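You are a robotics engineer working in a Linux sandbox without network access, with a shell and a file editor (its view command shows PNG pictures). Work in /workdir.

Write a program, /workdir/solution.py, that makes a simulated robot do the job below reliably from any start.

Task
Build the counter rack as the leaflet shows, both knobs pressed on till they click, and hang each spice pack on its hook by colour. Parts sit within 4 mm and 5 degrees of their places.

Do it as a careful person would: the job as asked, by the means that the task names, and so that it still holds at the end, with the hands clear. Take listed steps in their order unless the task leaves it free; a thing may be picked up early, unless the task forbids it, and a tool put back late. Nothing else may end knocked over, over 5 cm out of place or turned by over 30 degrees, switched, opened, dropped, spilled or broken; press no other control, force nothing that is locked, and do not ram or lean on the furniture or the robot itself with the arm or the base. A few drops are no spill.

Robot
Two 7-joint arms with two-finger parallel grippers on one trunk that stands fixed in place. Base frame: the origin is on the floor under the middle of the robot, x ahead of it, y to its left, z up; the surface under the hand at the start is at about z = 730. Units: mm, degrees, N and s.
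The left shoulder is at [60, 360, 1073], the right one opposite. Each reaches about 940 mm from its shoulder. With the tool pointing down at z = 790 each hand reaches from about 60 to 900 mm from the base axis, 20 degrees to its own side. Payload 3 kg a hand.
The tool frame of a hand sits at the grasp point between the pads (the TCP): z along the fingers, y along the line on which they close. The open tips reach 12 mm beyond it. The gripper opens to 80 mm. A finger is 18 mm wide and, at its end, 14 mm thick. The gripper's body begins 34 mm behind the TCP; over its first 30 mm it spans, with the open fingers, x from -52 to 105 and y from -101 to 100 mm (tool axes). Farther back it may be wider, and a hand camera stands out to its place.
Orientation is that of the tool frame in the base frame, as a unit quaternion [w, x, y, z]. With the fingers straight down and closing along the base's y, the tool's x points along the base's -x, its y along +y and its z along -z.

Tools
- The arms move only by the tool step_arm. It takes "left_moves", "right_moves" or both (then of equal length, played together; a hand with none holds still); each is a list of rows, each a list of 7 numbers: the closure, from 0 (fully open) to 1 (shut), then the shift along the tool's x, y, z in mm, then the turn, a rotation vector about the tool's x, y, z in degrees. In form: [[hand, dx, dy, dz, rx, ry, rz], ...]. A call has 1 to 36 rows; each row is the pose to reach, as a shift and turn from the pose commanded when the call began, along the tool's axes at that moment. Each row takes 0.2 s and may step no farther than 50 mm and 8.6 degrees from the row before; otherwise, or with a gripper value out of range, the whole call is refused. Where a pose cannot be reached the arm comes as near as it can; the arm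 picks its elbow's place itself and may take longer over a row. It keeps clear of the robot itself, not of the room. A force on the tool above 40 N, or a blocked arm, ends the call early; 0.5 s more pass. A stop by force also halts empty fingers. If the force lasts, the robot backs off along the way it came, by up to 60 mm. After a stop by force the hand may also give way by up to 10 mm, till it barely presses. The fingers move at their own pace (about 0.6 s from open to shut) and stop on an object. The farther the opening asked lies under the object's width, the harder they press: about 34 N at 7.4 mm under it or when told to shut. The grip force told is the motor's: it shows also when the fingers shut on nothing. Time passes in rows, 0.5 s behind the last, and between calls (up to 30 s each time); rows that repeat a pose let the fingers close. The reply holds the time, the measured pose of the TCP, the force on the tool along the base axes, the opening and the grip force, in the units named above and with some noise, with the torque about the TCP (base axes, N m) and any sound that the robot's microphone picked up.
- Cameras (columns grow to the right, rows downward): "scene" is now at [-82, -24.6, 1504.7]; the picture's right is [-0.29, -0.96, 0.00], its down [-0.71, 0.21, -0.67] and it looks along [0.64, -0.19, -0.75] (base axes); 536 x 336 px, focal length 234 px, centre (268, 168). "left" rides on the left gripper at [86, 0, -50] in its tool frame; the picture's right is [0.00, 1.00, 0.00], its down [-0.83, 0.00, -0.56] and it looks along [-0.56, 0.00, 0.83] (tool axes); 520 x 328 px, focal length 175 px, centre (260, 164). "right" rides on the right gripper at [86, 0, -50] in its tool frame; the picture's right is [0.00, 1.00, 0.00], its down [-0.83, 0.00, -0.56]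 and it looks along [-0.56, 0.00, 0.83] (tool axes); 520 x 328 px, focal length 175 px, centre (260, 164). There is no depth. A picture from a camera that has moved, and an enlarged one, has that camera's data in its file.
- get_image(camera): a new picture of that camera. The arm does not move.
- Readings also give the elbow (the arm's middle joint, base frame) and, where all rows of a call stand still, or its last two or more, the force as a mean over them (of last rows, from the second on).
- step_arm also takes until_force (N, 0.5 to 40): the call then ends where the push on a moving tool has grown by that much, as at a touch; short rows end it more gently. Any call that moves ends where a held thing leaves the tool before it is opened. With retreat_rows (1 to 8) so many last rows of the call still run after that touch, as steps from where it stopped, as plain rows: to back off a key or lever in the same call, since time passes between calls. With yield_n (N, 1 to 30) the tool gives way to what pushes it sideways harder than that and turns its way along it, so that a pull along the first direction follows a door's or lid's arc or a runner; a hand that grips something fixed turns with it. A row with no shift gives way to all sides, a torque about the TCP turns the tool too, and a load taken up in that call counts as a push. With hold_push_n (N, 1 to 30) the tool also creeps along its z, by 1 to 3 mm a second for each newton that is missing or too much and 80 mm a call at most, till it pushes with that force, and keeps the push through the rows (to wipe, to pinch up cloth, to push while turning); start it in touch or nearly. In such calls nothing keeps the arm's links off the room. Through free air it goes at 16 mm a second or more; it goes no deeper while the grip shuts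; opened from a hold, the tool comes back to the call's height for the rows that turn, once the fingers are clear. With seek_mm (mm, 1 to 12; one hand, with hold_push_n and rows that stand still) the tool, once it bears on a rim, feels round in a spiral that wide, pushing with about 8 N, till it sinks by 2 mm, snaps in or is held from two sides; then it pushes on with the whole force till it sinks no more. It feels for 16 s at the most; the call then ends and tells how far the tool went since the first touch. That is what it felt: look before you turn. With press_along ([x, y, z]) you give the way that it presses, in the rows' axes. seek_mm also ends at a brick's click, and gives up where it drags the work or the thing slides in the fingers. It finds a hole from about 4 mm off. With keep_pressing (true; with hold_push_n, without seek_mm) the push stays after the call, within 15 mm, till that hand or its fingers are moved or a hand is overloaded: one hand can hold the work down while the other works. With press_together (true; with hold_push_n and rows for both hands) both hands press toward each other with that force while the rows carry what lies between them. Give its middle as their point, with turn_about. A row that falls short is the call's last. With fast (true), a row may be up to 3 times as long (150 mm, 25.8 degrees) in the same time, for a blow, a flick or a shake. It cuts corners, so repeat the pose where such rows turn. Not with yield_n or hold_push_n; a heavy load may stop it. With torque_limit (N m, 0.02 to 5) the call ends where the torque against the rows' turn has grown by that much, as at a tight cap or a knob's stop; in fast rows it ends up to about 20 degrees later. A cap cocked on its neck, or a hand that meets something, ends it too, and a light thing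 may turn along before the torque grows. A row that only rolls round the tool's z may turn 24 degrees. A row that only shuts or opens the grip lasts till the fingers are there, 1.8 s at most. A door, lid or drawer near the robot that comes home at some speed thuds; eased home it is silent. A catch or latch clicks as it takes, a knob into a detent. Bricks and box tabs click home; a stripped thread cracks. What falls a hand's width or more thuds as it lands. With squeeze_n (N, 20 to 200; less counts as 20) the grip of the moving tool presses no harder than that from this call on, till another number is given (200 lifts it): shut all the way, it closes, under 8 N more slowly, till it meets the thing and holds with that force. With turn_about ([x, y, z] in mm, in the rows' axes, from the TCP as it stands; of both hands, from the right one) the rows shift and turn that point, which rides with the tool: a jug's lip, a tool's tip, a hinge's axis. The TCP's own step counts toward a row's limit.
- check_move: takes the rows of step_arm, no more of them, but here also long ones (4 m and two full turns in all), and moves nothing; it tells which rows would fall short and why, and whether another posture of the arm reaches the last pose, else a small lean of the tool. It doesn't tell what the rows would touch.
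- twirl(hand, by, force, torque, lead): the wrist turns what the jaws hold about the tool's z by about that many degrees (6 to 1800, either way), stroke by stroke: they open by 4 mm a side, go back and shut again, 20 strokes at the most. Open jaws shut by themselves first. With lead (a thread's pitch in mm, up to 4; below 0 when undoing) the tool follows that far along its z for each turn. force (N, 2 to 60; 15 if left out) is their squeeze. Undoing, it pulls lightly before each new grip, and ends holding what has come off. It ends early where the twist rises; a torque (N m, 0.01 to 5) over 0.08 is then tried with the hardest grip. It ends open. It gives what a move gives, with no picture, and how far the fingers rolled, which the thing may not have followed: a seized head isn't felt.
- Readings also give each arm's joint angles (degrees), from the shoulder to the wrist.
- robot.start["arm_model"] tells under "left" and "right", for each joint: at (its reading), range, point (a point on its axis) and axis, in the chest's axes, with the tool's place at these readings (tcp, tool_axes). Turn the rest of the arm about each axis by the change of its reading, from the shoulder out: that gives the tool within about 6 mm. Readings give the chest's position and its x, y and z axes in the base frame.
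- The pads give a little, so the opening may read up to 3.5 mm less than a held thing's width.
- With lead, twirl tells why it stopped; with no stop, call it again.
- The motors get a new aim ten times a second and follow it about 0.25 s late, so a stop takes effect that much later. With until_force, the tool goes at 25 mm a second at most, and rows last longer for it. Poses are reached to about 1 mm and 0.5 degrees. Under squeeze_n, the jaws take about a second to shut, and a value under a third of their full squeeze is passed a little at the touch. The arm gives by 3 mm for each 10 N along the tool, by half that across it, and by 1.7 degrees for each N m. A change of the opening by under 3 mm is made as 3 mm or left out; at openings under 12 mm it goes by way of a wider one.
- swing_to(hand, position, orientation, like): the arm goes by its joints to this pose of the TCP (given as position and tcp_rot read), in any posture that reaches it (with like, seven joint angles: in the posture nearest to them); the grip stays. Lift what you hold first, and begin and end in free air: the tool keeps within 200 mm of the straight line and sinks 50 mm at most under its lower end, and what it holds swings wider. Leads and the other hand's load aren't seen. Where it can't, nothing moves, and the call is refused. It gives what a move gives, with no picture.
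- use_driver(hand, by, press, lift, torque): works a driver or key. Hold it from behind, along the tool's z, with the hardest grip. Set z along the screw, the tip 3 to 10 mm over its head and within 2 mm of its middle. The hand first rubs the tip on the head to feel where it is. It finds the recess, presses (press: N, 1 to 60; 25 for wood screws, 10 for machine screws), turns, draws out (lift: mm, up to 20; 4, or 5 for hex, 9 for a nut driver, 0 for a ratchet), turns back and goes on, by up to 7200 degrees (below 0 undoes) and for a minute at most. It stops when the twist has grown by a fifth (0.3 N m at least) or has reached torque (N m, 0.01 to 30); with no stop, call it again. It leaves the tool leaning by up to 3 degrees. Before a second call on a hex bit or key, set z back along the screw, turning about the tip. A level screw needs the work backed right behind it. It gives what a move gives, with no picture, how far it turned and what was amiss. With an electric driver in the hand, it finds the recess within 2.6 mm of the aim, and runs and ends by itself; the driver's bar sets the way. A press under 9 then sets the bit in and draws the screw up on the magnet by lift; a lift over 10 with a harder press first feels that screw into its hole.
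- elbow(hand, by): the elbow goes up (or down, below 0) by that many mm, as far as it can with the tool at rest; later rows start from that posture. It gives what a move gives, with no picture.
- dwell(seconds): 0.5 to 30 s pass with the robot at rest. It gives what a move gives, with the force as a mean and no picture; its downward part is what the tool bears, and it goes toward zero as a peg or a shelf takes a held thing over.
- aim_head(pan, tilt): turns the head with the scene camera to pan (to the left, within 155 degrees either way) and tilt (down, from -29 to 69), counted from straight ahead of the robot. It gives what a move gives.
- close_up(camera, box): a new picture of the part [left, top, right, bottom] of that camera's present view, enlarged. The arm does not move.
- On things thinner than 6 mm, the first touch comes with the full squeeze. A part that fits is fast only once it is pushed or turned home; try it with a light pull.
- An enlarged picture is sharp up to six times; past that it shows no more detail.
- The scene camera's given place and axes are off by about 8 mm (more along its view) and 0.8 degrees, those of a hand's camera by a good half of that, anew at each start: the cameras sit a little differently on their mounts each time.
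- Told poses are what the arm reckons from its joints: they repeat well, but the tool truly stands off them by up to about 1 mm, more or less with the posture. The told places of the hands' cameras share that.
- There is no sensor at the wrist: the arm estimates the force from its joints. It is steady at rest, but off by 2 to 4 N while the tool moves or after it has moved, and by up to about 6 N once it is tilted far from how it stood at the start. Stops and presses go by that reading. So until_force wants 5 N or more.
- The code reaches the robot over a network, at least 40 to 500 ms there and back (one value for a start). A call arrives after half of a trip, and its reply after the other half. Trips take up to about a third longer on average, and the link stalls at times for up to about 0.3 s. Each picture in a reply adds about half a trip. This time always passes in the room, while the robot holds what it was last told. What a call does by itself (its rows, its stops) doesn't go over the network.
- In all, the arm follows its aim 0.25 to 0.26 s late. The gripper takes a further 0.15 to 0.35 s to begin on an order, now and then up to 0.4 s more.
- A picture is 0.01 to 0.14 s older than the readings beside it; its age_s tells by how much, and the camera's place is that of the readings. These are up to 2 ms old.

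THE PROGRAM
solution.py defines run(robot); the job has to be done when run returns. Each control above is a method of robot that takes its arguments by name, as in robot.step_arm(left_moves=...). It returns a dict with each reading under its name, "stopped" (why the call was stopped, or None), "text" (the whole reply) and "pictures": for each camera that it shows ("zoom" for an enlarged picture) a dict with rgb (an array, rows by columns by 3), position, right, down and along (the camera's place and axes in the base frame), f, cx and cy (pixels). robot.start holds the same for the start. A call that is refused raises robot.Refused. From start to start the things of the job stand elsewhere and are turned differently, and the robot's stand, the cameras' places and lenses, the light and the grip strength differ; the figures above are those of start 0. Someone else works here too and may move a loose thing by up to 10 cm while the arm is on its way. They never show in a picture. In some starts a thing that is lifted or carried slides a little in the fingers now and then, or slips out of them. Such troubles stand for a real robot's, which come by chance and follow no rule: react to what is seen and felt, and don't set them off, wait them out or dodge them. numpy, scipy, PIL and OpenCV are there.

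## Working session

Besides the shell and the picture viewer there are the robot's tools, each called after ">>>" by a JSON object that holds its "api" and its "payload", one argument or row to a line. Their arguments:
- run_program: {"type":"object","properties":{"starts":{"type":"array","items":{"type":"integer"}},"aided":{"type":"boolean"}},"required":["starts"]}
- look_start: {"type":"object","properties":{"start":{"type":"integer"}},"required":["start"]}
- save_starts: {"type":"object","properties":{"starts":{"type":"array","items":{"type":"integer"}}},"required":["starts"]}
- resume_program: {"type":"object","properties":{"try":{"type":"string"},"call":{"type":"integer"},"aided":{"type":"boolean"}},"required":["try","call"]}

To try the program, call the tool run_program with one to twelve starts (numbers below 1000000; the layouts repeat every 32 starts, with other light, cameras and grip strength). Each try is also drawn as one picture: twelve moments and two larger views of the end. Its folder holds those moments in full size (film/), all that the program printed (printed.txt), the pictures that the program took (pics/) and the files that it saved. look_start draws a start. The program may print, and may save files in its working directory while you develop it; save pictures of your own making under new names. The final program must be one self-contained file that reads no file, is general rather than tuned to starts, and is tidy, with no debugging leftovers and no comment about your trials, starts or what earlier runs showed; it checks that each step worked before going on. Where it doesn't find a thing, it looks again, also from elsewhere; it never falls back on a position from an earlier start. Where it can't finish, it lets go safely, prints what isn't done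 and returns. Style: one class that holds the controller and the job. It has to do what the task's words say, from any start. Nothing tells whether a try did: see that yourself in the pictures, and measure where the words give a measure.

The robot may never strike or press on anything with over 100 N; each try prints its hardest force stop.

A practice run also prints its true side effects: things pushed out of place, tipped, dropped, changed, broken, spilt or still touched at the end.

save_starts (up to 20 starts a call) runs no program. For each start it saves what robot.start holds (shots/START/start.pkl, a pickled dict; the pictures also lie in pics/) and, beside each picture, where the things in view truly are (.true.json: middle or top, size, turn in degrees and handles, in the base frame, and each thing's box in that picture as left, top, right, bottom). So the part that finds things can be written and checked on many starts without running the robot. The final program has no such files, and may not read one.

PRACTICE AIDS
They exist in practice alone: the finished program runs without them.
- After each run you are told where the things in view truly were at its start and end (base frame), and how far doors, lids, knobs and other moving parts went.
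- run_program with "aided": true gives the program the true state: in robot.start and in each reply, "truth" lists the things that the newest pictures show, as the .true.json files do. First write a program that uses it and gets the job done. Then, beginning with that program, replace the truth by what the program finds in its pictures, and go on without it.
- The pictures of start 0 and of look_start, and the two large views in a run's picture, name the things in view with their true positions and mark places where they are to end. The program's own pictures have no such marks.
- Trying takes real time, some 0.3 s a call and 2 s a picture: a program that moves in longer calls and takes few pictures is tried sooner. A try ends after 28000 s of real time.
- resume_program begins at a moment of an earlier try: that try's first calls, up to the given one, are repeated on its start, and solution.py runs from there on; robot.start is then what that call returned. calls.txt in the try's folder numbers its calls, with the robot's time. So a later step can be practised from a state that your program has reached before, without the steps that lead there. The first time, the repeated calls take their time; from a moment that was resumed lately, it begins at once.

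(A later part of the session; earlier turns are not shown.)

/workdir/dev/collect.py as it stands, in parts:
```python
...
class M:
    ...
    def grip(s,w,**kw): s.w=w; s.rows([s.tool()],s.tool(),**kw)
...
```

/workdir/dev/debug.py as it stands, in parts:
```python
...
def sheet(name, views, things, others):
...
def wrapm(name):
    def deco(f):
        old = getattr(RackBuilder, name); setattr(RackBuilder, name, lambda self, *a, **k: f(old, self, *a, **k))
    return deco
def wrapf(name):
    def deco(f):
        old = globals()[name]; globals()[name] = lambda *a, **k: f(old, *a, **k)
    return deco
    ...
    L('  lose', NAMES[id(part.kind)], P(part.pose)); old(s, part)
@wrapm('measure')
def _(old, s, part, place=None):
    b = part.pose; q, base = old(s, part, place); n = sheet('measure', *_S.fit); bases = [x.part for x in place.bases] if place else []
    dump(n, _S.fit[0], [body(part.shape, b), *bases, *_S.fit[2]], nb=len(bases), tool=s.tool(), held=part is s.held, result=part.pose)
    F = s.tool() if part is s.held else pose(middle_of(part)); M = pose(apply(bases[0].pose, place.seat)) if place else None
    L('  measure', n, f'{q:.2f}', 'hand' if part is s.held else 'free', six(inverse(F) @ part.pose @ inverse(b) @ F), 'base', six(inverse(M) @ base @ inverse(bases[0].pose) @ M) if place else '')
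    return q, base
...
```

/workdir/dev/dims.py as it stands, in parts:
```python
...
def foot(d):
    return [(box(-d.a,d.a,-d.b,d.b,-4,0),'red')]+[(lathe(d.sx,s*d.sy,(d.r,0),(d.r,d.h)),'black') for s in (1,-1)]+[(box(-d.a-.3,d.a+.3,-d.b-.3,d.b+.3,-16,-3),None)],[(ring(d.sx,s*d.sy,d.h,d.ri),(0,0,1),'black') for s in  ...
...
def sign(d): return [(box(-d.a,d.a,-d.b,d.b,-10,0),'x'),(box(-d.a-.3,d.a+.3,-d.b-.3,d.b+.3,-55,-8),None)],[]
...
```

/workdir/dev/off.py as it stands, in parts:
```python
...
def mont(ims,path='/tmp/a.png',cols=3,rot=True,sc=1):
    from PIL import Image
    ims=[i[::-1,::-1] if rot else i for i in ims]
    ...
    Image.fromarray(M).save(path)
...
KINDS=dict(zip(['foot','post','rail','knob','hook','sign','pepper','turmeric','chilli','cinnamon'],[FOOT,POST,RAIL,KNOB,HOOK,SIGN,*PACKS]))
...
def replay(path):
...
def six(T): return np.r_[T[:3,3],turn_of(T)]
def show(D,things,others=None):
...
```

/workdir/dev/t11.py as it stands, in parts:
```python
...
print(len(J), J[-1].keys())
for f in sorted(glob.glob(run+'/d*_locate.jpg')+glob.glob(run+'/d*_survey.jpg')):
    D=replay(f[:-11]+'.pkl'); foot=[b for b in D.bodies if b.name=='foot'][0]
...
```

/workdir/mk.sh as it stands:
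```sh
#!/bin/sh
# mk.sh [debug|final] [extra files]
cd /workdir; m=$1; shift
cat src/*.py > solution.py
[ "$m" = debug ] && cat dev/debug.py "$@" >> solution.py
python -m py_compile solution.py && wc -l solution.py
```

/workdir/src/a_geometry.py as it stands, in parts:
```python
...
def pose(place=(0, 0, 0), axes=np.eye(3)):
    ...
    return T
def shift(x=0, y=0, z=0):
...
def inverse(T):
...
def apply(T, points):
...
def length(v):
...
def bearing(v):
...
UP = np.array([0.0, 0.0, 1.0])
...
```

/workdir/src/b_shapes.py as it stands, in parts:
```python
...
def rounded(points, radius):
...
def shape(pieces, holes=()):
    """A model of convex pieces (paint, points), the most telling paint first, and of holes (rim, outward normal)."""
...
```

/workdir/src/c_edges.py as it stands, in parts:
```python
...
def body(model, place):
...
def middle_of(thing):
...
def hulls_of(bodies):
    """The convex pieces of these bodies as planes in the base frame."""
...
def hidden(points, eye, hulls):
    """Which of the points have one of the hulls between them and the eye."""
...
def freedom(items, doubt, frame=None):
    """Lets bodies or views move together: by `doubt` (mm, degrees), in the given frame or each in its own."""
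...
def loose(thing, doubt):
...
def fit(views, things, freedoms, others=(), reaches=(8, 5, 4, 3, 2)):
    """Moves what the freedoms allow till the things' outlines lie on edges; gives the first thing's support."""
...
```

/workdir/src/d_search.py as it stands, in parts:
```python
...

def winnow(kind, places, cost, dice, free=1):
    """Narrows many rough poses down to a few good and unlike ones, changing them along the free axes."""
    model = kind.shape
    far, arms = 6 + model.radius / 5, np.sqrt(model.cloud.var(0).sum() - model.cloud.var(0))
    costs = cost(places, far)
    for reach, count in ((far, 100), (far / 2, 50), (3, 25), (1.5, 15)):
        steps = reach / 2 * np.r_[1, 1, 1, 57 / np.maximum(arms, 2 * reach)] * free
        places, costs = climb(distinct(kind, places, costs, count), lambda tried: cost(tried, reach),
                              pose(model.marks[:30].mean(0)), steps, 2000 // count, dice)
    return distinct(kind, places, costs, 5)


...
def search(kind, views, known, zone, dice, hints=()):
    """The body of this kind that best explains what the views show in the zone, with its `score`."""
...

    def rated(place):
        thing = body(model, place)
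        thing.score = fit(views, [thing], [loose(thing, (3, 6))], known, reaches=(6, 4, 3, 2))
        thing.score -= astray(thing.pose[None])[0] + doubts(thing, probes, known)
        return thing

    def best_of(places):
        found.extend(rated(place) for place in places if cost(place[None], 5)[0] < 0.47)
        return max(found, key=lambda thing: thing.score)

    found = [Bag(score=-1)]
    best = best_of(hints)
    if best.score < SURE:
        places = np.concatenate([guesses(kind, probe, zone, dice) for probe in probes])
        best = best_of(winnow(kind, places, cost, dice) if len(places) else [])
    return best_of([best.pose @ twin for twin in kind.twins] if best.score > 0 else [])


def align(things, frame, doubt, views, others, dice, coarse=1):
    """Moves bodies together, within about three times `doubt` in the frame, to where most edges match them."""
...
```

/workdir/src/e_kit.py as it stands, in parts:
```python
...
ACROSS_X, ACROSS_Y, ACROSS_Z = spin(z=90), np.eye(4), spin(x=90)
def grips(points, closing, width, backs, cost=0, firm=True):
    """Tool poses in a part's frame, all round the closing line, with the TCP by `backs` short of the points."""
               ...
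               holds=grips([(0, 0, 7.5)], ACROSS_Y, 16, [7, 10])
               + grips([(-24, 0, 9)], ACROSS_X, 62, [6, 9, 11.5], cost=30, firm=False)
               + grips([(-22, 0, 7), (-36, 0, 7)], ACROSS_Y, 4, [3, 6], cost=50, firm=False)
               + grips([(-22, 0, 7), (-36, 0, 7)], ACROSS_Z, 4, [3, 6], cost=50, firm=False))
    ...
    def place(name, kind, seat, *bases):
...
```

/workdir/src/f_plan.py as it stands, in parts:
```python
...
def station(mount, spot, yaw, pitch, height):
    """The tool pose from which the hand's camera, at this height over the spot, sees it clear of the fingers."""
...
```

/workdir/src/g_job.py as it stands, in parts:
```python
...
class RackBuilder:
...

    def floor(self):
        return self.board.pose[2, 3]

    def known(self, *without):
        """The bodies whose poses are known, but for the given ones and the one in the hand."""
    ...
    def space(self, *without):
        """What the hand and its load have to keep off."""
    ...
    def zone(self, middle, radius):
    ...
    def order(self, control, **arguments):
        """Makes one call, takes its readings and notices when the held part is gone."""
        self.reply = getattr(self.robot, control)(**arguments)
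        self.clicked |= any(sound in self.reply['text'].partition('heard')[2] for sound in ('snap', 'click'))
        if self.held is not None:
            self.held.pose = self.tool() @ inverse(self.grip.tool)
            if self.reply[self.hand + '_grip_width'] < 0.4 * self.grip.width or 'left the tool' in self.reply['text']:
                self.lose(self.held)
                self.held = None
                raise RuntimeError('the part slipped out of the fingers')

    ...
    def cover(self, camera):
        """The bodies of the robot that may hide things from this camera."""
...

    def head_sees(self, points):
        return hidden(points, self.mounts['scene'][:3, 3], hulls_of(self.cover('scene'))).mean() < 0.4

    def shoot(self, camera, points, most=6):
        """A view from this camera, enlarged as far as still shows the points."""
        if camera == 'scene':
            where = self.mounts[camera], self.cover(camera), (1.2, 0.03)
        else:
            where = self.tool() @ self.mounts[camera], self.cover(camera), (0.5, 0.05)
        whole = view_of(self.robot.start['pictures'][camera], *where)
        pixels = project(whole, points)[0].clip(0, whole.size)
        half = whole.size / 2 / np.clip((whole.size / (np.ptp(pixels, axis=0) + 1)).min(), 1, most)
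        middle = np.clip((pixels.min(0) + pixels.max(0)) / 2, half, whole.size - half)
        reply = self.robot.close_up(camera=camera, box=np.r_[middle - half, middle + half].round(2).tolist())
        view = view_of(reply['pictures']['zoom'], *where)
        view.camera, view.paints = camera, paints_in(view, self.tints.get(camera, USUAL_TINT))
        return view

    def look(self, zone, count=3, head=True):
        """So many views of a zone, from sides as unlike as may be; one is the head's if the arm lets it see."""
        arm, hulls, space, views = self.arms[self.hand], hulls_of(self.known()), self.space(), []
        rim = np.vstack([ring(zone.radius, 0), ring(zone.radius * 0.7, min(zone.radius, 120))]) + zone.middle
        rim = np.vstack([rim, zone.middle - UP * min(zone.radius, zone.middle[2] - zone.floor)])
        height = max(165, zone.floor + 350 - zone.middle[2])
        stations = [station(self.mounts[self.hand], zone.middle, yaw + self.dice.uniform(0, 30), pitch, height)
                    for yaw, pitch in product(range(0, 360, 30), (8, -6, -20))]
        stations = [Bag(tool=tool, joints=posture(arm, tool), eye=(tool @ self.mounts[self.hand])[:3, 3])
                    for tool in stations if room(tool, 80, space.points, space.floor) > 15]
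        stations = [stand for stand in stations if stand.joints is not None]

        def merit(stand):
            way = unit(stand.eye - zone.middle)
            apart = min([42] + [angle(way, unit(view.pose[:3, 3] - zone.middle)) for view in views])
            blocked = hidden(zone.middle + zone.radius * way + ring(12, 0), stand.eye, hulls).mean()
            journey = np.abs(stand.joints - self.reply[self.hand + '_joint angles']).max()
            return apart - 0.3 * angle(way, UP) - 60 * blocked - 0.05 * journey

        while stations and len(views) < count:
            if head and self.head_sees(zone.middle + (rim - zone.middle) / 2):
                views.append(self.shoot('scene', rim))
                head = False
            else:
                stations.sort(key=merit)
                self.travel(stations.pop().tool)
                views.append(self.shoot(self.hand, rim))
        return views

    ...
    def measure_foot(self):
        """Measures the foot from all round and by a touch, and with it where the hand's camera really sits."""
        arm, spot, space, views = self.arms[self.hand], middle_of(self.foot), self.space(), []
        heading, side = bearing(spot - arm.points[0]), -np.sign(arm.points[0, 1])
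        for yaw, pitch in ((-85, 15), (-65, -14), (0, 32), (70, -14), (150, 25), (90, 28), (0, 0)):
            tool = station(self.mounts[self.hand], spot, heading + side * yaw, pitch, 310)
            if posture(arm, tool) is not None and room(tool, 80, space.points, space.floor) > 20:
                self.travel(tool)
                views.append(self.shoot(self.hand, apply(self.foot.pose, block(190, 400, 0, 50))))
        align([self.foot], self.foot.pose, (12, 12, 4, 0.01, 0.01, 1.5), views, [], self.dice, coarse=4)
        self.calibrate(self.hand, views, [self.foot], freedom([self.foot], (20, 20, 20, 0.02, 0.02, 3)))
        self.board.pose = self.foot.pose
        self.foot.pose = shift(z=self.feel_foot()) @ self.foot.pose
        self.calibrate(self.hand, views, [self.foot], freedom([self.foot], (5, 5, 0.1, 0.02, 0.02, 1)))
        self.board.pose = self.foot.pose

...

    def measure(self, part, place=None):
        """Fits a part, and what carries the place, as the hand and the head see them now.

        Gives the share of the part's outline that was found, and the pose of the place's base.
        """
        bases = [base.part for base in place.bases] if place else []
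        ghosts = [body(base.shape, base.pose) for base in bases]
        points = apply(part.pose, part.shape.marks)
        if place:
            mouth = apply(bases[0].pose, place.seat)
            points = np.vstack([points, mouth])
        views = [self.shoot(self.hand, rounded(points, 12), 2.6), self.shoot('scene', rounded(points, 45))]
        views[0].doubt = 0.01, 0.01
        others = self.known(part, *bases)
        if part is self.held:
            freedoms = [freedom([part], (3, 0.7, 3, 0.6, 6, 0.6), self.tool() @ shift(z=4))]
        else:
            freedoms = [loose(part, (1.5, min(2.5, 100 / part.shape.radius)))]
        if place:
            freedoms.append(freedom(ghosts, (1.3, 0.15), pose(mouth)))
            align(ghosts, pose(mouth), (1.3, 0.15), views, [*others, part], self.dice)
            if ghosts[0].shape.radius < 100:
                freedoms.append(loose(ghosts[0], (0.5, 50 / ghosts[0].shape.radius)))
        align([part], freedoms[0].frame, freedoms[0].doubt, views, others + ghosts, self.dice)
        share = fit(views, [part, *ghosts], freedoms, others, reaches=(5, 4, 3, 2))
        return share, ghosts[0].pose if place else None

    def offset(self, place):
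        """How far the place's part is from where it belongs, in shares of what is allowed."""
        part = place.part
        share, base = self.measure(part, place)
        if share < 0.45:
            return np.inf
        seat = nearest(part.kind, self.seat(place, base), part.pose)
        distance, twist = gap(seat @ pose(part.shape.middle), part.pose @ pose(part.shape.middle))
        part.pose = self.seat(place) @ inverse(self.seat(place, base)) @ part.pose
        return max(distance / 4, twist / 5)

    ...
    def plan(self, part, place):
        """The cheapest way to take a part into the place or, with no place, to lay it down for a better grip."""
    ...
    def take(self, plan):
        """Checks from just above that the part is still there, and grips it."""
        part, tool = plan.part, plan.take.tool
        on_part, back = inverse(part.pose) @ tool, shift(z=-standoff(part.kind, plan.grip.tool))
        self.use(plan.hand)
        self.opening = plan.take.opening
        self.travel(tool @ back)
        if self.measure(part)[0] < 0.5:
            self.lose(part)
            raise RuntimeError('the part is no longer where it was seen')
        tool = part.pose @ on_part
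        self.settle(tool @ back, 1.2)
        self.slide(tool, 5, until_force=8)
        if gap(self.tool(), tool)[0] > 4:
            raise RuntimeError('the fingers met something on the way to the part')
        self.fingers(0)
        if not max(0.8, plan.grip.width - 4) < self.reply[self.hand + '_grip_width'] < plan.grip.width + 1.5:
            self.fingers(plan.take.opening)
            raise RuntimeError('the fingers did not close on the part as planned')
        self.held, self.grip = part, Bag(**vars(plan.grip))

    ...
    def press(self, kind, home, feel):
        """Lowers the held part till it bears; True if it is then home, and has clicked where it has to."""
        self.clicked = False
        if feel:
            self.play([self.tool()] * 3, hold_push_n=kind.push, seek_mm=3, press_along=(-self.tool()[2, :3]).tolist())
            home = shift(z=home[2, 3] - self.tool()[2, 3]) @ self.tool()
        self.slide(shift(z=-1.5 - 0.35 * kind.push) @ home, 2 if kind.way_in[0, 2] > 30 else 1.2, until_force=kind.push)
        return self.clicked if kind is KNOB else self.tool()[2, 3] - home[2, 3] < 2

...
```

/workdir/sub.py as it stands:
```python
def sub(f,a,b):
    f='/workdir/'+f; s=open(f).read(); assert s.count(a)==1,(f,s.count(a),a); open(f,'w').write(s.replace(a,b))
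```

```bash
cd /workdir && python - <<'E'
from sub import sub
sub('src/g_job.py',"""        arm, spot, space, views = self.arms[self.hand], middle_of(self.foot), self.space(), []
        heading, side = bearing(spot - arm.points[0]), -np.sign(arm.points[0, 1])
        for yaw, pitch in ((-85, 15), (-65, -14), (0, 32), (70, -14), (150, 25), (90, 28), (0, 0)):
            tool = station(self.mounts[self.hand], spot, heading + side * yaw, pitch, 310)
""","""        arm, space, views = self.arms[self.hand], self.space(), []
        side = -np.sign(arm.points[0, 1])
        for yaw, pitch, y in ((0, 0, -230), (-85, 15, -120), (-65, -14, 120), (0, 32, 120), (0, 0, 230),
                              (90, 28, 120), (150, 25, 0), (80, -14, -150)):
            spot = apply(self.foot.pose, (0, side * y, 20))
            tool = station(self.mounts[self.hand], spot, bearing(spot - arm.points[0]) + side * yaw, pitch, 310)
""")
sub('src/g_job.py',"self.cover(camera), (0.5, 0.05)","self.cover(camera), (0.7, 0.06)")
sub('src/e_kit.py',"""               + grips([(-24, 0, 9)], ACROSS_X, 62, [6, 9, 11.5], cost=30, firm=False)
""","""               + grips([(-3.5, 0, 7.5)], ACROSS_Y, 16, [7, 10], cost=10)
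               + grips([(0, 0, 7.2)], ACROSS_X, 14, [15.6], cost=40)
""")
s=open('src/g_job.py').read()
a=s.index("    def measure(self"); b=s.index("    def offset(self")
s=s[:a]+'''    def measure(self, part, place=None):
        """Fits a part, and what carries the place, as the hand and the head see them now.

        Gives the share of the part's outline that was found, and the pose of the place's base.
        """
        bases = [base.part for base in place.bases] if place else []
        mouth = apply(bases[0].pose, place.seat) if place else middle_of(part)
        points = np.vstack([apply(part.pose, part.shape.marks), mouth])
        views = [self.shoot(self.hand, rounded(points, 12), 2.6)]
        views[0].doubt = 0.01, 0.01
        if self.head_sees(points, 0.2):
            views.append(self.shoot('scene', rounded(points, 45)))
        if part is self.held:
            frame, doubt = self.tool() @ shift(z=4), (3, 0.7, 3, 0.6, 6, 0.6)
            slides = np.outer((0, 7, 14, 21), frame[:3, 1] * frame[2, 1] - UP)
        else:
            frame, slides = pose(middle_of(part)), np.zeros((1, 3))
            doubt = 1.5, 1.5, 1.5 if place else 0.15, *[min(2.5, 100 / part.shape.radius)] * 3
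        fits = [refit(part, slide, frame, doubt, bases, pose(mouth), views, self.known(part, *bases), self.dice)
                for slide in slides]
        best = max(fits, key=lambda found: found.share - length(found.slide) / 350)
        part.pose = best.pose
        return best.share, best.base

'''+s[b:]
open('src/g_job.py','w').write(s)
sub('src/g_job.py',"""    def head_sees(self, points):
        return hidden(points, self.mounts['scene'][:3, 3], hulls_of(self.cover('scene'))).mean() < 0.4""","""    def head_sees(self, points, share):
        return hidden(points, self.mounts['scene'][:3, 3], hulls_of(self.cover('scene'))).mean() < 1 - share""")
sub('src/g_job.py',"self.head_sees(zone.middle + (rim - zone.middle) / 2)","self.head_sees((rim + zone.middle) / 2, 0.8)")
s=open('src/d_search.py').read().rstrip('\n')+'''


def refit(part, slide, frame, doubt, bases, mouth, views, others, dice):
    """Fits a part that may have slid and then moved by `doubt` in the frame, and the bases round the mouth of its place."""
    twin, ghosts = body(part.shape, pose(slide) @ part.pose), [body(base.shape, base.pose) for base in bases]
    freedoms = [freedom([twin], doubt, frame)]
    if ghosts:
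        freedoms.append(freedom(ghosts, (1.3, 0.15), mouth))
        align(ghosts, mouth, (1.3, 0.15), views, [*others, twin], dice)
        if ghosts[0].shape.radius < 100:
            freedoms.append(loose(ghosts[0], (0.5, 50 / ghosts[0].shape.radius)))
    align([twin], frame, doubt, views, others + ghosts, dice)
    share = fit(views, [twin, *ghosts], freedoms, others, reaches=(5, 4, 3, 2))
    return Bag(share=share, slide=slide, pose=twin.pose, base=ghosts[0].pose if ghosts else None)


'''
open('src/d_search.py','w').write(s)
sub('src/d_search.py',"""    def rated(place):
        thing = body(model, place)
""","""    def rated(place, roam):
        thing = body(model, place)
        if roam:
            align([thing], place @ pose(model.middle), 1.5 * strides(model, 6), views, known, dice)
""")
sub('src/d_search.py',"""    def best_of(places):
        found.extend(rated(place) for""","""    def best_of(places, roam=False):
        found.extend(rated(place, roam) for""")
sub('src/d_search.py',"""    return best_of([best.pose @ twin for twin in kind.twins] if best.score > 0 else [])
""","""    if best.score > 0:
        best = best_of([best.pose @ twin for twin in kind.twins])
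        best = best_of([best.pose] * 2, roam=True)
    return best
""")
sub('src/d_search.py',"""def winnow(""","""def strides(model, least):
    \"\"\"The shifts and turns that move a model's points by about 1 mm, taking no lever as shorter than `least`.\"\"\"
    spread = model.cloud.var(0)
    return np.r_[1, 1, 1, 57 / np.maximum(np.sqrt(spread.sum() - spread), least)]


def winnow(""")
sub('src/d_search.py',"""    far, arms = 6 + model.radius / 5, np.sqrt(model.cloud.var(0).sum() - model.cloud.var(0))
""","""    far = 6 + model.radius / 5
""")
sub('src/d_search.py',"np.r_[1, 1, 1, 57 / np.maximum(arms, 2 * reach)] * free","strides(model, 2 * reach) * free")
sub('dev/debug.py',"""    b = part.pose; q, base = old(s, part, place); n = sheet('measure', *_S.fit);""","""    b = part.pose; _S.fits = []; q, base = old(s, part, place); _S.fit = [f for r, f in _S.fits if r.pose is part.pose][0]; n = sheet('measure', *_S.fit);""")
sub('dev/debug.py',"""f'{q:.2f}', 'hand' if""","""f'{q:.2f}', [round(100 * r.share) for r, f in _S.fits][1:], len(_S.fit[0]), 'hand' if""")
sub('dev/debug.py',"""@wrapm('measure')""","""@wrapf('refit')
def _(old, *a):
    r = old(*a); _S.fits.append((r, _S.fit)); return r
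@wrapm('measure')""")
E
cd dev; cat > t6.py <<'E'
from off import *
for r in sys.argv[1:]:
  for f in sorted(glob.glob(r+'/d*_locate.jpg')):
    D=replay(f.replace('_locate.jpg','.pkl')); k=KINDS[D.kind]
    for v in D.views:
        if v.camera!='scene': v.doubt=(.7,.06)
    t=search(k,D.views,D.bodies,D.zone,np.random.default_rng(0),[D.hint])
    print(f[-15:-11],D.kind,round(t.score,2),end='; ')
  print()
E
python t6.py ../runs/013_start[05]; cat > t14.py <<'E'
from off import *
for f in sys.argv[1:]:
    D=replay(f); part=D.bodies[0]; bases=D.bodies[1:1+D.nb]; others=D.bodies[1+D.nb:]; frame=D.tool@shift(z=4); t0=time.time()
    for d in (0,7,14,21):
        r=refit(part,d*(frame[:3,1]*frame[2,1]-UP),frame,(3,.7,3,.6,6,.6),bases,pose(middle_of(part)),D.views,others,np.random.default_rng(0))
        print(f[-8:],d,round(r.share,2),six(inverse(D.tool)@r.pose@inverse(part.pose)@D.tool))
    print(time.time()-t0)
E
python t14.py ../runs/013_start5/d0{06,11}.pkl
```

```text
d004 post 0.83; d009 post 0.87; d014 rail 0.84; d019 knob 0.84; d030 knob 0.88; d035 hook 0.66; d037 hook 0.63; d039 hook 0.62; d041 hook 0.62; d043 hook 0.69; d045 hook 0.7; d048 hook 0.5; d050 hook 0.71; d052 hook 0.74; d055 hook 0.73; 
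d004 post 0.84; d009 post 0.83; d020 rail 0.77; d025 knob 0.9; d034 knob 0.92; d039 hook 0.65; d041 hook 0.57; d043 hook 0.64; d045 hook 0.52; d046 hook 0.62; d048 hook 0.61; d051 hook 0.65; d053 hook 0.65; d055 hook 0.55; d057 hook 0.65; 
d006.pkl 0 0.89 [-0.02 -0.34 -3.41 -0.4   0.41  0.22]
d006.pkl 7 0.84 [-0.26 -0.31  1.28 -0.42  0.26 -0.27]
d006.pkl 14 0.73 [ 0.04 -0.23 14.22 -0.42  0.37 -0.29]
d006.pkl 21 0.72 [ 0.21 -0.23 20.4  -0.47  0.37 -0.3 ]
0.3411271572113037
d011.pkl 0 0.76 [ 2.24 -0.15  3.03 -0.81 -7.29 -0.9 ]
d011.pkl 7 0.8 [ 0.72 -0.12 14.37 -0.96 -7.31  0.1 ]
d011.pkl 14 0.8 [ 0.63 -0.2  14.48 -0.99 -7.34 -0.27]
d011.pkl 21 0.82 [-1.13  0.16 27.39 -0.91 -7.35  0.06]
0.30758047103881836
```

```bash
cd /workdir/dev; cat > t14.py <<'E'
from off import *
ims=[]
for f in sys.argv[1:]:
    D=replay(f); part=D.bodies[0]; bases=D.bodies[1:1+D.nb]; others=D.bodies[1+D.nb:]; frame=D.tool@shift(z=4); t0=time.time()
    for d in (0,14,21) if 'd011' in f else (0,):
        r=refit(part,d*(frame[:3,1]*frame[2,1]-UP),frame,(3,.7,3,.6,6,.6),bases,pose(middle_of(part)),D.views,others,np.random.default_rng(0))
        ims+=show(D,[body(part.shape,r.pose)],others)
mont(ims,cols=2,rot=False,sc=1.3)
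E
python t14.py ../runs/013_start5/d0{06,11}.pkl; sed -n 84,90p ../runs/013_start5/calls.txt | cut -c1-200
```

```text
84 146.9 s step_arm
85 151.8 s step_arm
86 153.8 s step_arm
87 154.1 s close_up
88 154.5 s close_up
89 156.2 s step_arm
90 157.2 s step_arm
```

View /tmp/a.png

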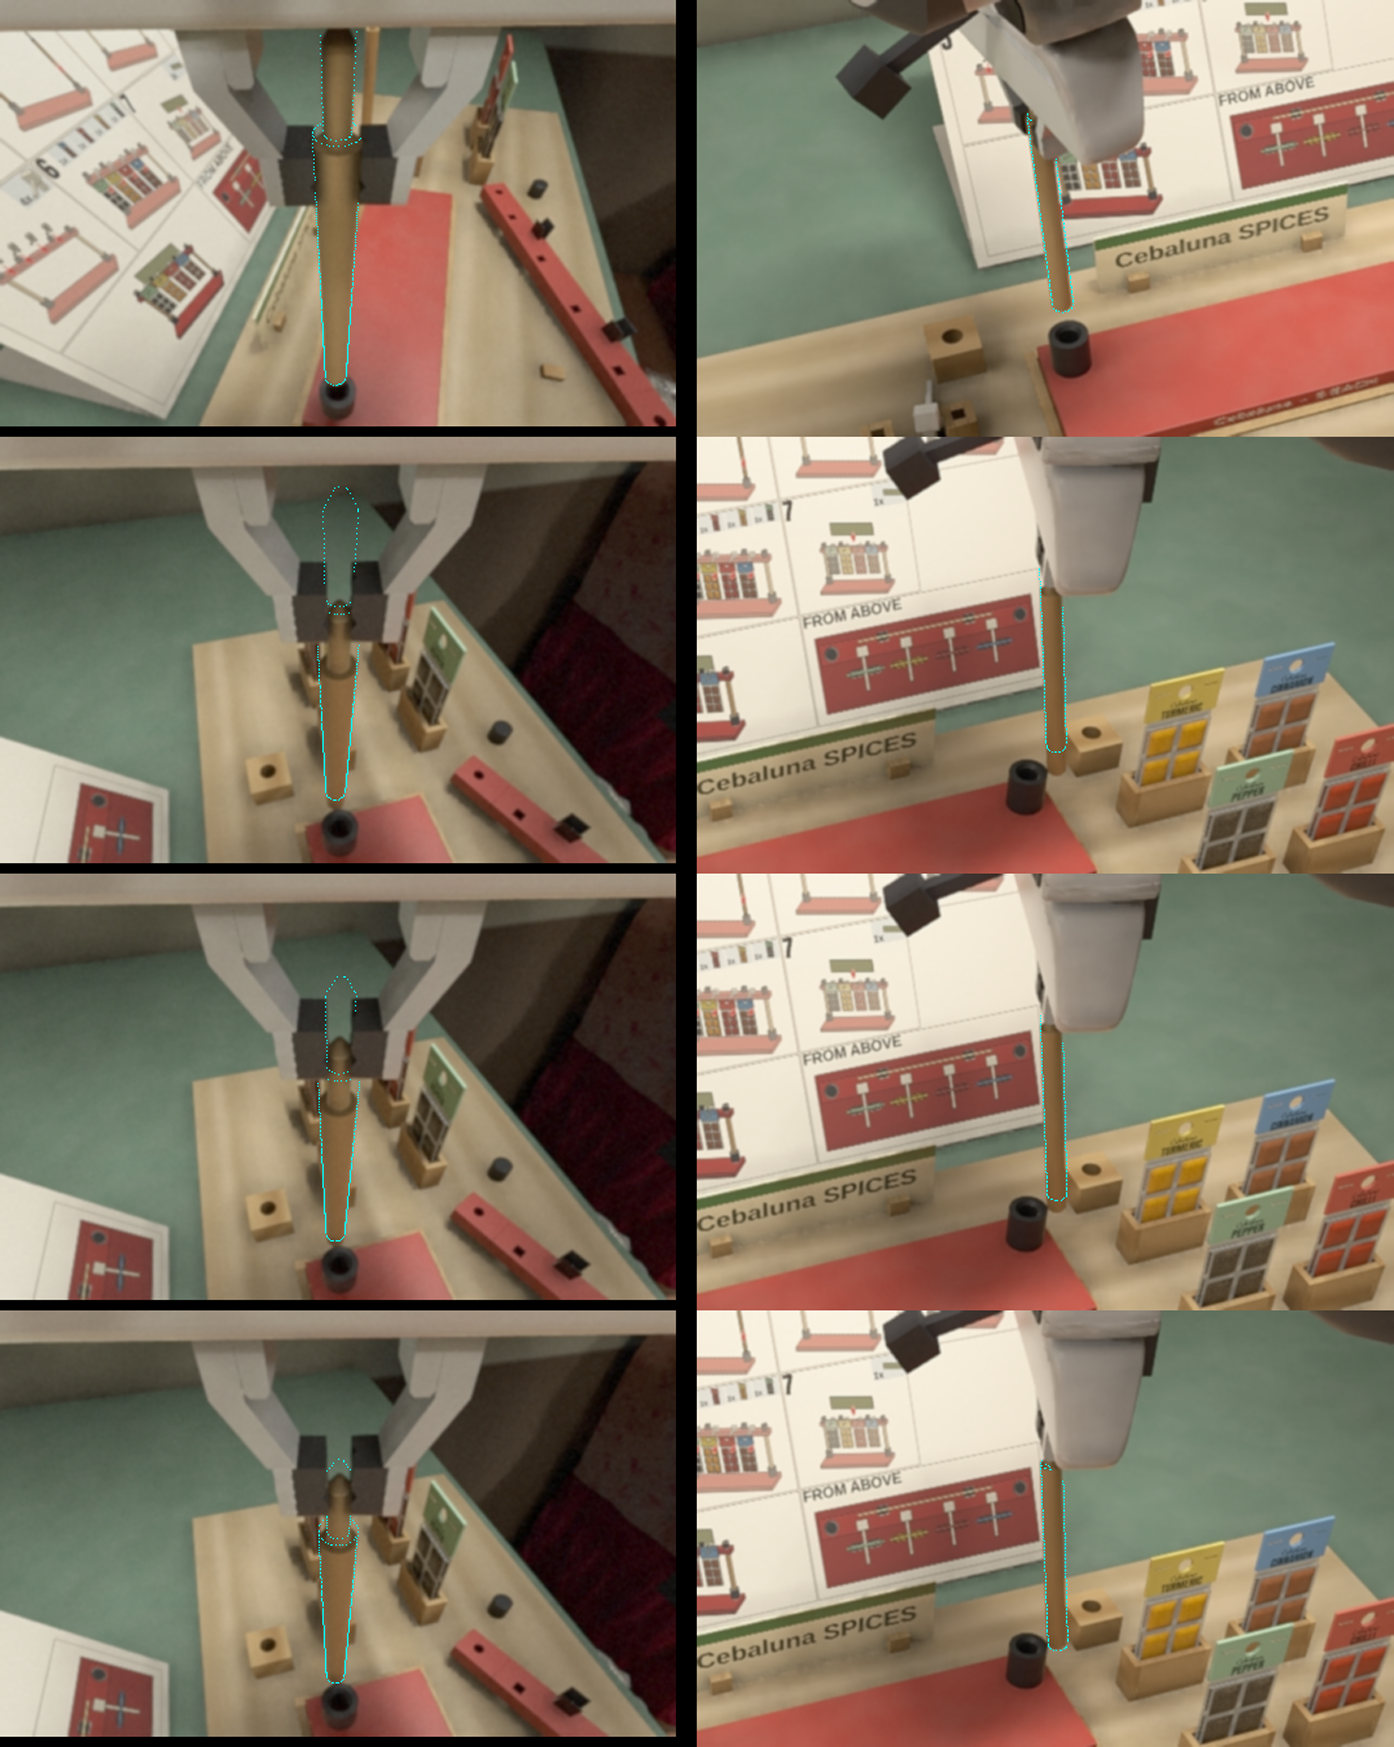

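```bash
cd /workdir && python - <<'E'
from sub import sub
sub('src/g_job.py',"""            slides = np.outer((0, 7, 14, 21), frame[:3, 1] * frame[2, 1] - UP)
""","""            caught_anew = abs(self.width() - self.grip.width) > 3
            slides = np.outer((18, 24, 30, 36) if caught_anew else (0, 7, 14), frame[:3, 1] * frame[2, 1] - UP)
            self.grip.width = self.width()
""")
s=open('src/g_job.py').read()
s=s.replace("self.reply[self.hand + '_grip_width']","self.width()")
open('src/g_job.py','w').write(s)
sub('src/g_job.py',"""    def floor(self):""","""    def width(self):
        return self.reply[self.hand + '_grip_width']

    def floor(self):""")
sub('src/g_job.py',"self.held, self.grip = part, Bag(**vars(plan.grip))","self.held, self.grip = part, Bag(tool=plan.grip.tool, width=self.width())")
sub('src/g_job.py',"if self.width() < 0.4 * self.grip.width or","if self.width() < 0.8 or")
sub('src/g_job.py',"shift(z=-1.5 - 0.35 * kind.push) @ home","shift(z=-3 - 0.35 * kind.push) @ home")
sub('src/g_job.py',"self.tool()[2, 3] - home[2, 3] < 2","self.tool()[2, 3] - home[2, 3] < 4")
E
./mk.sh debug
```

```text
1705 solution.py
```

>>> {"api": "run_program", "payload": {
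  "starts": [0,3,5,6,7,8]
}}

```text
start 0: the program ran to its end; ended at 746 s after 511 calls; force stops 0; side effects: none; picture: runs/014_start0/film.png
truly, at the start (base frame, mm): rack post middle [620.0, -65.0, 833.0], turned -90.0 degrees; rack post middle [620.0, -495.0, 833.0], turned -90.0 degrees; hook rail middle [396.0, -280.0, 765.0], turned -90.0 degrees; display hook middle [531.0, -55.0, 756.0], turned -90.0 degrees; pepper pack middle [460.0, -520.0, 802.0], turned -90.0 degrees; display hook middle [445.0, 26.0, 745.0], turned 13.0 degrees; turmeric pack middle [550.0, -520.0, 802.0], turned -90.0 degrees; display hook middle [556.0, 0.0, 753.0], turned -36.0 degrees; chilli pack middle [460.0, -608.0, 802.0], turned -90.0 degrees; display hook middle [506.0, 136.0, 745.0], turned -115.0 degrees; cinnamon pack middle [550.0, -608.0, 802.0], turned -90.0 degrees; card sign middle [655.0, -280.0, 767.0], turned -90.0 degrees; post knob middle [393.0, -25.0, 750.0], turned 77.0 degrees; post knob middle [331.0, -415.0, 750.0], turned -167.0 degrees; kitchen scale tare button middle [664.0, 345.0, 779.0], slid to -0.0 (shut 0.0, open 2.0); rack foot middle [548.0, -280.0, 763.0], turned -90.0 degrees
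truly, at the end (base frame, mm): rack post middle [574.0, -140.0, 838.0], turned -69.0 degrees; rack post middle [574.0, -420.0, 838.0], turned -75.0 degrees; hook rail middle [574.0, -279.0, 921.0], turned -90.0 degrees; display hook middle [543.0, -184.0, 918.0], turned -90.0 degrees; pepper pack middle [540.0, -183.0, 871.0], turned -90.0 degrees; display hook middle [544.0, -311.0, 918.0], turned -90.0 degrees; turmeric pack middle [540.0, -247.0, 871.0], turned -91.0 degrees; display hook middle [544.0, -247.0, 918.0], turned -90.0 degrees; chilli pack middle [540.0, -311.0, 871.0], turned -91.0 degrees; display hook middle [544.0, -375.0, 918.0], turned -90.0 degrees; cinnamon pack middle [540.0, -375.0, 871.0], turned -90.0 degrees; card sign middle [655.0, -280.0, 767.0], turned -90.0 degrees; post knob middle [573.0, -420.0, 930.0], turned 8.0 degrees; post knob middle [573.0, -140.0, 930.0], turned -55.0 degrees
truly, parts that move: kitchen scale tare button slides from 0 (shut) to 2 (open) mm: -0 at the start, -0 to -0 on the way, -0 at the end
Not done (the hand cannot get at its part): sign
1407s cpu 110 sign: hand cannot get at its part; sign: hand cannot get at its part; sign: hand cannot get at its part; sign: hand cannot get at its part; sign: its part is not where it was seen; sign: hand cannot get at its part; sign: hand cannot get at its part; sign: hand cannot get at its part; sign: hand cannot get at its part; sign: hand cannot get at its part

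start 3: the program ran to its end; ended at 883 s after 573 calls; force stops 0; side effects: none; picture: runs/014_start3/film.png
truly, at the start (base frame, mm): rack post middle [620.0, -65.0, 833.0], turned -90.0 degrees; rack post middle [620.0, -495.0, 833.0], turned -90.0 degrees; hook rail middle [396.0, -280.0, 765.0], turned -90.0 degrees; display hook middle [522.0, -59.0, 753.0], turned 98.0 degrees; pepper pack middle [460.0, -520.0, 802.0], turned -90.0 degrees; display hook middle [446.0, 0.0, 756.0], turned -90.0 degrees; turmeric pack middle [550.0, -520.0, 802.0], turned -90.0 degrees; display hook middle [555.0, 59.0, 745.0], turned 161.0 degrees; chilli pack middle [460.0, -608.0, 802.0], turned -90.0 degrees; display hook middle [446.0, 55.0, 756.0], turned -90.0 degrees; cinnamon pack middle [550.0, -608.0, 802.0], turned -90.0 degrees; card sign middle [655.0, -280.0, 767.0], turned -90.0 degrees; post knob middle [442.0, -129.0, 750.0], turned 159.0 degrees; post knob middle [423.0, -472.0, 750.0], turned -113.0 degrees; rack foot middle [548.0, -280.0, 763.0], turned -90.0 degrees; counter rack work board middle [505.0, -280.0, 753.0], turned -90.0 degrees
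truly, at the end (base frame, mm): rack post middle [575.0, -140.0, 838.0], turned 25.0 degrees; rack post middle [574.0, -420.0, 838.0], turned -14.0 degrees; hook rail middle [573.0, -280.0, 921.0], turned -90.0 degrees; display hook middle [543.0, -184.0, 918.0], turned -90.0 degrees; pepper pack middle [539.0, -184.0, 870.0], turned -90.0 degrees; display hook middle [543.0, -248.0, 918.0], turned -90.0 degrees; turmeric pack middle [537.0, -249.0, 870.0], turned -90.0 degrees; display hook middle [543.0, -376.0, 918.0], turned -90.0 degrees; chilli pack middle [540.0, -312.0, 871.0], turned -90.0 degrees; display hook middle [543.0, -312.0, 918.0], turned -90.0 degrees; cinnamon pack middle [540.0, -376.0, 871.0], turned -91.0 degrees; card sign middle [655.0, -280.0, 767.0], turned -90.0 degrees; post knob middle [573.0, -140.0, 930.0], turned -127.0 degrees
truly, parts that move: kitchen scale tare button slides from 0 (shut) to 2 (open) mm: -0 at the start, -0 to -0 on the way, -0 at the end
Not done (the hand cannot get at its part): sign
1709s cpu 113 hook 1: its part is not where it was seen; sign: hand cannot get at its part; sign: its part is not where it was seen; sign: its part is not where it was seen; sign: its part is not where it was seen; sign: hand cannot get at its part; sign: hand cannot get at its part; sign: hand cannot get at its part; sign: hand cannot get at its part; sign: hand cannot get at its part; sign: hand cannot get at its part

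start 5: the program ran to its end; ended at 1280 s after 767 calls; force stops 0; side effects: none; picture: runs/014_start5/film.png
truly, at the start (base frame, mm): rack post middle [670.0, -65.0, 833.0], turned -90.0 degrees; rack post middle [670.0, -495.0, 833.0], turned -90.0 degrees; hook rail middle [433.0, -312.0, 764.0], turned 115.0 degrees; display hook middle [623.0, -37.0, 745.0], turned 81.0 degrees; pepper pack middle [510.0, -520.0, 802.0], turned -90.0 degrees; display hook middle [477.0, -15.0, 748.0], turned -68.0 degrees; turmeric pack middle [600.0, -520.0, 802.0], turned -90.0 degrees; display hook middle [607.0, 67.0, 745.0], turned 32.0 degrees; chilli pack middle [510.0, -608.0, 802.0], turned -90.0 degrees; display hook middle [570.0, 143.0, 745.0], turned 80.0 degrees; cinnamon pack middle [600.0, -608.0, 802.0], turned -90.0 degrees; card sign middle [705.0, -280.0, 767.0], turned -90.0 degrees; post knob middle [417.0, -26.0, 750.0], turned 176.0 degrees; post knob middle [435.0, -485.0, 750.0], turned -90.0 degrees; rack foot middle [597.0, -280.0, 763.0], turned -90.0 degrees; counter rack work board middle [555.0, -280.0, 753.0], turned -90.0 degrees
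truly, at the end (base frame, mm): rack post middle [626.0, -140.0, 837.0], turned -79.0 degrees; rack post middle [625.0, -420.0, 837.0], turned -23.0 degrees; hook rail middle [626.0, -280.0, 921.0], turned -90.0 degrees; display hook middle [705.0, -148.0, 748.0], turned 85.0 degrees; pepper pack middle [595.0, -250.0, 783.0], turned 92.0 degrees; display hook middle [596.0, -376.0, 920.0], turned -90.0 degrees; turmeric pack middle [600.0, -520.0, 802.0], turned -90.0 degrees; display hook middle [596.0, -247.0, 920.0], turned -90.0 degrees; chilli pack middle [510.0, -608.0, 802.0], turned -90.0 degrees; display hook middle [596.0, -312.0, 920.0], turned -90.0 degrees; cinnamon pack middle [600.0, -608.0, 802.0], turned -90.0 degrees; card sign middle [705.0, -280.0, 767.0], turned -90.0 degrees; post knob middle [625.0, -420.0, 930.0], turned 119.0 degrees; post knob middle [626.0, -140.0, 930.0], turned -10.0 degrees
truly, parts that move: kitchen scale tare button slides from 0 (shut) to 2 (open) mm: -0 at the start, -0 to -0 on the way, -0 at the end
Not done (its part is not to be found): green pack, yellow pack, red pack, blue pack, sign
2294s cpu 125 hook 4: its part is not where it was seen; green pack: its part is not where it was put; laid pepper r; green pack: its part does not sit right; green pack: its part is not where it was put; green pack: arm fell short; green pack: arm fell short; green pack: arm fell short; green pack: its part is not to be found; green pack: its part is not to be found; green pack: its part is not to be found

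start 6: the program ran to its end; ended at 709 s after 448 calls; force stops 3, the hardest at 45 N; side effects: none; picture: runs/014_start6/film.png
truly, at the start (base frame, mm): rack post middle [720.0, -65.0, 833.0], turned -90.0 degrees; rack post middle [720.0, -495.0, 833.0], turned -90.0 degrees; hook rail middle [521.0, -261.0, 761.0], turned 96.0 degrees; display hook middle [631.0, -55.0, 756.0], turned -90.0 degrees; pepper pack middle [560.0, -520.0, 802.0], turned -90.0 degrees; display hook middle [479.0, -3.0, 745.0], turned -56.0 degrees; turmeric pack middle [650.0, -520.0, 802.0], turned -90.0 degrees; display hook middle [593.0, -7.0, 753.0], turned -74.0 degrees; chilli pack middle [560.0, -608.0, 802.0], turned -90.0 degrees; display hook middle [606.0, 68.0, 745.0], turned 25.0 degrees; cinnamon pack middle [650.0, -608.0, 802.0], turned -90.0 degrees; card sign middle [755.0, -280.0, 767.0], turned -90.0 degrees; post knob middle [469.0, -67.0, 750.0], turned -104.0 degrees; post knob middle [456.0, -414.0, 750.0], turned 97.0 degrees; counter rack work board middle [605.0, -280.0, 753.0], turned -90.0 degrees; rack foot middle [648.0, -280.0, 763.0], turned -90.0 degrees
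truly, at the end (base frame, mm): rack post middle [675.0, -140.0, 837.0], turned -99.0 degrees; rack post middle [676.0, -420.0, 837.0], turned 2.0 degrees; hook rail middle [677.0, -280.0, 921.0], turned -90.0 degrees; display hook middle [647.0, -184.0, 921.0], turned -90.0 degrees; pepper pack middle [560.0, -520.0, 802.0], turned -90.0 degrees; display hook middle [485.0, -40.0, 745.0], turned 89.0 degrees; turmeric pack middle [650.0, -520.0, 802.0], turned -90.0 degrees; display hook middle [648.0, -248.0, 921.0], turned -89.0 degrees; chilli pack middle [560.0, -608.0, 802.0], turned -90.0 degrees; display hook middle [606.0, 68.0, 745.0], turned 25.0 degrees; cinnamon pack middle [650.0, -608.0, 802.0], turned -90.0 degrees; card sign middle [755.0, -280.0, 767.0], turned -90.0 degrees; post knob middle [676.0, -420.0, 930.0], turned -143.0 degrees; post knob middle [676.0, -140.0, 930.0], turned 171.0 degrees; counter rack work board middle [605.0, -280.0, 753.0], turned -90.0 degrees; rack foot middle [648.0, -280.0, 763.0], turned -90.0 degrees
truly, parts that move: kitchen scale tare button slides from 0 (shut) to 2 (open) mm: -0 at the start, -0 to -0 on the way, -0 at the end
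self.attempt(place), lambda: place.part is not None, 10)
                         ~~~~~~~~~~~~^^^^^^^^^^^^^^^^^^^^^^^^^^^^^^^^^^^^^^^^^^^^^^^^^^^^^^^^^^^^^^^^^
  File "solution.py", line 1535, in persist
    step()
    ~~~~^^
  File "solution.py", line 1553, in <lambda>
    trouble = trouble or self.persist(lambda: self.attempt(place), lambda: place.part is not None, 10)
                                              ~~~~~~~~~~~~^^^^^^^
  File "solution.py", line 1594, in <lambda>
    old = getattr(RackBuilder, name); setattr(RackBuilder, name, lambda self, *a, **k: f(old, self, *a, **k))
                                                                                       ~^^^^^^^^^^^^^^^^^^^^
  File "solution.py", line 1684, in _
    if len(_S.events) > MAXEV: raise KeyError('too many events')
                               ^^^^^^^^^^^^^^^^^^^^^^^^^^^^^^^^^
KeyError: 'too many events'

1476s cpu 67 miss hook; miss hook; miss hook; miss hook; hook 2: its part is not where it was put; hook 2: hand met something; laid hook r; hook 2: fingers did not close on part as planned; hook 2: hand met something; laid hook r; hook 2: fingers did not close on part as planned; hook 2: hand met something; laid hook r

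start 7: the program ran to its end; ended at 974 s after 608 calls; force stops 0; side effects: none; picture: runs/014_start7/film.png
truly, at the start (base frame, mm): rack post middle [570.0, -65.0, 833.0], turned -90.0 degrees; rack post middle [570.0, -495.0, 833.0], turned -90.0 degrees; hook rail middle [376.0, -287.0, 761.0], turned 85.0 degrees; display hook middle [481.0, -55.0, 756.0], turned -90.0 degrees; pepper pack middle [410.0, -520.0, 802.0], turned -90.0 degrees; display hook middle [396.0, 0.0, 756.0], turned -90.0 degrees; turmeric pack middle [500.0, -520.0, 802.0], turned -90.0 degrees; display hook middle [507.0, 31.0, 745.0], turned 111.0 degrees; chilli pack middle [410.0, -608.0, 802.0], turned -90.0 degrees; display hook middle [432.0, 74.0, 745.0], turned -88.0 degrees; cinnamon pack middle [500.0, -608.0, 802.0], turned -90.0 degrees; card sign middle [605.0, -280.0, 767.0], turned -90.0 degrees; rack foot middle [498.0, -280.0, 763.0], turned -90.0 degrees; counter rack work board middle [455.0, -280.0, 753.0], turned -90.0 degrees; counter rack leaflet middle [784.0, -285.0, 863.0], turned -85.0 degrees; kitchen scale tare button middle [614.0, 345.0, 779.0], slid to -0.0 (shut 0.0, open 2.0)
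truly, at the end (base frame, mm): rack post middle [524.0, -141.0, 838.0], turned -102.0 degrees; rack post middle [524.0, -421.0, 838.0], turned 123.0 degrees; hook rail middle [523.0, -281.0, 921.0], turned -90.0 degrees; display hook middle [492.0, -185.0, 918.0], turned -90.0 degrees; pepper pack middle [487.0, -184.0, 870.0], turned -91.0 degrees; display hook middle [492.0, -249.0, 918.0], turned -90.0 degrees; turmeric pack middle [487.0, -249.0, 870.0], turned -90.0 degrees; display hook middle [492.0, -312.0, 918.0], turned -90.0 degrees; chilli pack middle [489.0, -310.0, 870.0], turned -90.0 degrees; display hook middle [591.0, -323.0, 771.0], turned 149.0 degrees; cinnamon pack middle [490.0, -377.0, 818.0], turned -90.0 degrees; card sign middle [605.0, -280.0, 767.0], turned -90.0 degrees; post knob middle [522.0, -141.0, 930.0], turned -8.0 degrees; post knob middle [522.0, -420.0, 930.0], turned -152.0 degrees; counter rack leaflet middle [784.0, -285.0, 863.0], turned -85.0 degrees; rack foot middle [498.0, -281.0, 763.0], turned -90.0 degrees
truly, parts that move: kitchen scale tare button slides from 0 (shut) to 2 (open) mm: -0 at the start, -0 to -0 on the way, -0 at the end
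self.attempt(place), lambda: place.part is not None, 10)
                         ~~~~~~~~~~~~^^^^^^^^^^^^^^^^^^^^^^^^^^^^^^^^^^^^^^^^^^^^^^^^^^^^^^^^^^^^^^^^^
  File "solution.py", line 1535, in persist
    step()
    ~~~~^^
  File "solution.py", line 1553, in <lambda>
    trouble = trouble or self.persist(lambda: self.attempt(place), lambda: place.part is not None, 10)
                                              ~~~~~~~~~~~~^^^^^^^
  File "solution.py", line 1594, in <lambda>
    old = getattr(RackBuilder, name); setattr(RackBuilder, name, lambda self, *a, **k: f(old, self, *a, **k))
                                                                                       ~^^^^^^^^^^^^^^^^^^^^
  File "solution.py", line 1684, in _
    if len(_S.events) > MAXEV: raise KeyError('too many events')
                               ^^^^^^^^^^^^^^^^^^^^^^^^^^^^^^^^^
KeyError: 'too many events'

1865s cpu 129 left knob: arm fell short; left knob: part is no longer where it was seen; miss knob; miss knob; miss knob; miss knob; miss knob; right knob: part does not go into its place; laid knob r; blue pack: its part does not sit right; sign: hand cannot get at its part; sign: hand cannot get at its part; sign: hand cannot get at its part

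start 8: the program ran to its end; ended at 559 s after 345 calls; force stops 0; side effects: none; picture: runs/014_start8/film.png
truly, at the start (base frame, mm): rack post middle [670.0, -115.0, 833.0], turned -90.0 degrees; rack post middle [670.0, -545.0, 833.0], turned -90.0 degrees; hook rail middle [438.0, -261.0, 765.0], turned -83.0 degrees; display hook middle [567.0, -79.0, 748.0], turned -124.0 degrees; pepper pack middle [510.0, -570.0, 802.0], turned -90.0 degrees; display hook middle [435.0, -22.0, 745.0], turned -12.0 degrees; turmeric pack middle [600.0, -570.0, 802.0], turned -90.0 degrees; display hook middle [540.0, -18.0, 745.0], turned -91.0 degrees; chilli pack middle [510.0, -658.0, 802.0], turned -90.0 degrees; display hook middle [492.0, 80.0, 745.0], turned 162.0 degrees; cinnamon pack middle [600.0, -658.0, 802.0], turned -90.0 degrees; card sign middle [705.0, -330.0, 767.0], turned -90.0 degrees; post knob middle [379.0, -66.0, 750.0], turned 171.0 degrees; post knob middle [397.0, -564.0, 750.0], turned -84.0 degrees; counter rack work board middle [555.0, -330.0, 753.0], turned -90.0 degrees; rack foot middle [598.0, -330.0, 763.0], turned -90.0 degrees
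truly, at the end (base frame, mm): rack post middle [626.0, -190.0, 837.0], turned -15.0 degrees; rack post middle [625.0, -470.0, 837.0], turned 106.0 degrees; hook rail middle [626.0, -329.0, 921.0], turned -90.0 degrees; display hook middle [418.0, -97.0, 745.0], turned -86.0 degrees; pepper pack middle [510.0, -570.0, 802.0], turned -90.0 degrees; display hook middle [596.0, -233.0, 920.0], turned -91.0 degrees; turmeric pack middle [600.0, -570.0, 802.0], turned -90.0 degrees; display hook middle [540.0, -18.0, 745.0], turned -90.0 degrees; chilli pack middle [510.0, -658.0, 802.0], turned -90.0 degrees; display hook middle [596.0, -297.0, 920.0], turned -91.0 degrees; cinnamon pack middle [600.0, -658.0, 802.0], turned -90.0 degrees; card sign middle [705.0, -330.0, 767.0], turned -90.0 degrees; post knob middle [626.0, -190.0, 930.0], turned 163.0 degrees; counter rack work board middle [555.0, -330.0, 753.0], turned -90.0 degrees; rack foot middle [598.0, -330.0, 763.0], turned -90.0 degrees
truly, parts that move: kitchen scale tare button slides from 0 (shut) to 2 (open) mm: -0 at the start, -0 to -0 on the way, -0 at the end
Traceback (most recent call last):
  File "solution.py", line 1703, in run
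    try: s.build()
         ~~~~~~~^^
  File "solution.py", line 1554, in build
    self.park()
    ~~~~~~~~~^^
  File "solution.py", line 1151, in park
    return self.travel(goal)
           ~~~~~~~~~~~^^^^^^
  File "solution.py", line 1140, in travel
    raise RuntimeError('the arm fell short')
RuntimeError: the arm fell short

1063s cpu 60 right knob: part is no longer where it was seen; laid hook r; laid hook r; hook 3: arm fell short; hook 3: arm fell short; hook 3: arm fell short; hook 3: arm fell short; hook 3: arm fell short; hook 3: arm fell short; hook 3: arm fell short; hook 3: arm fell short; hook 3: arm fell short
```

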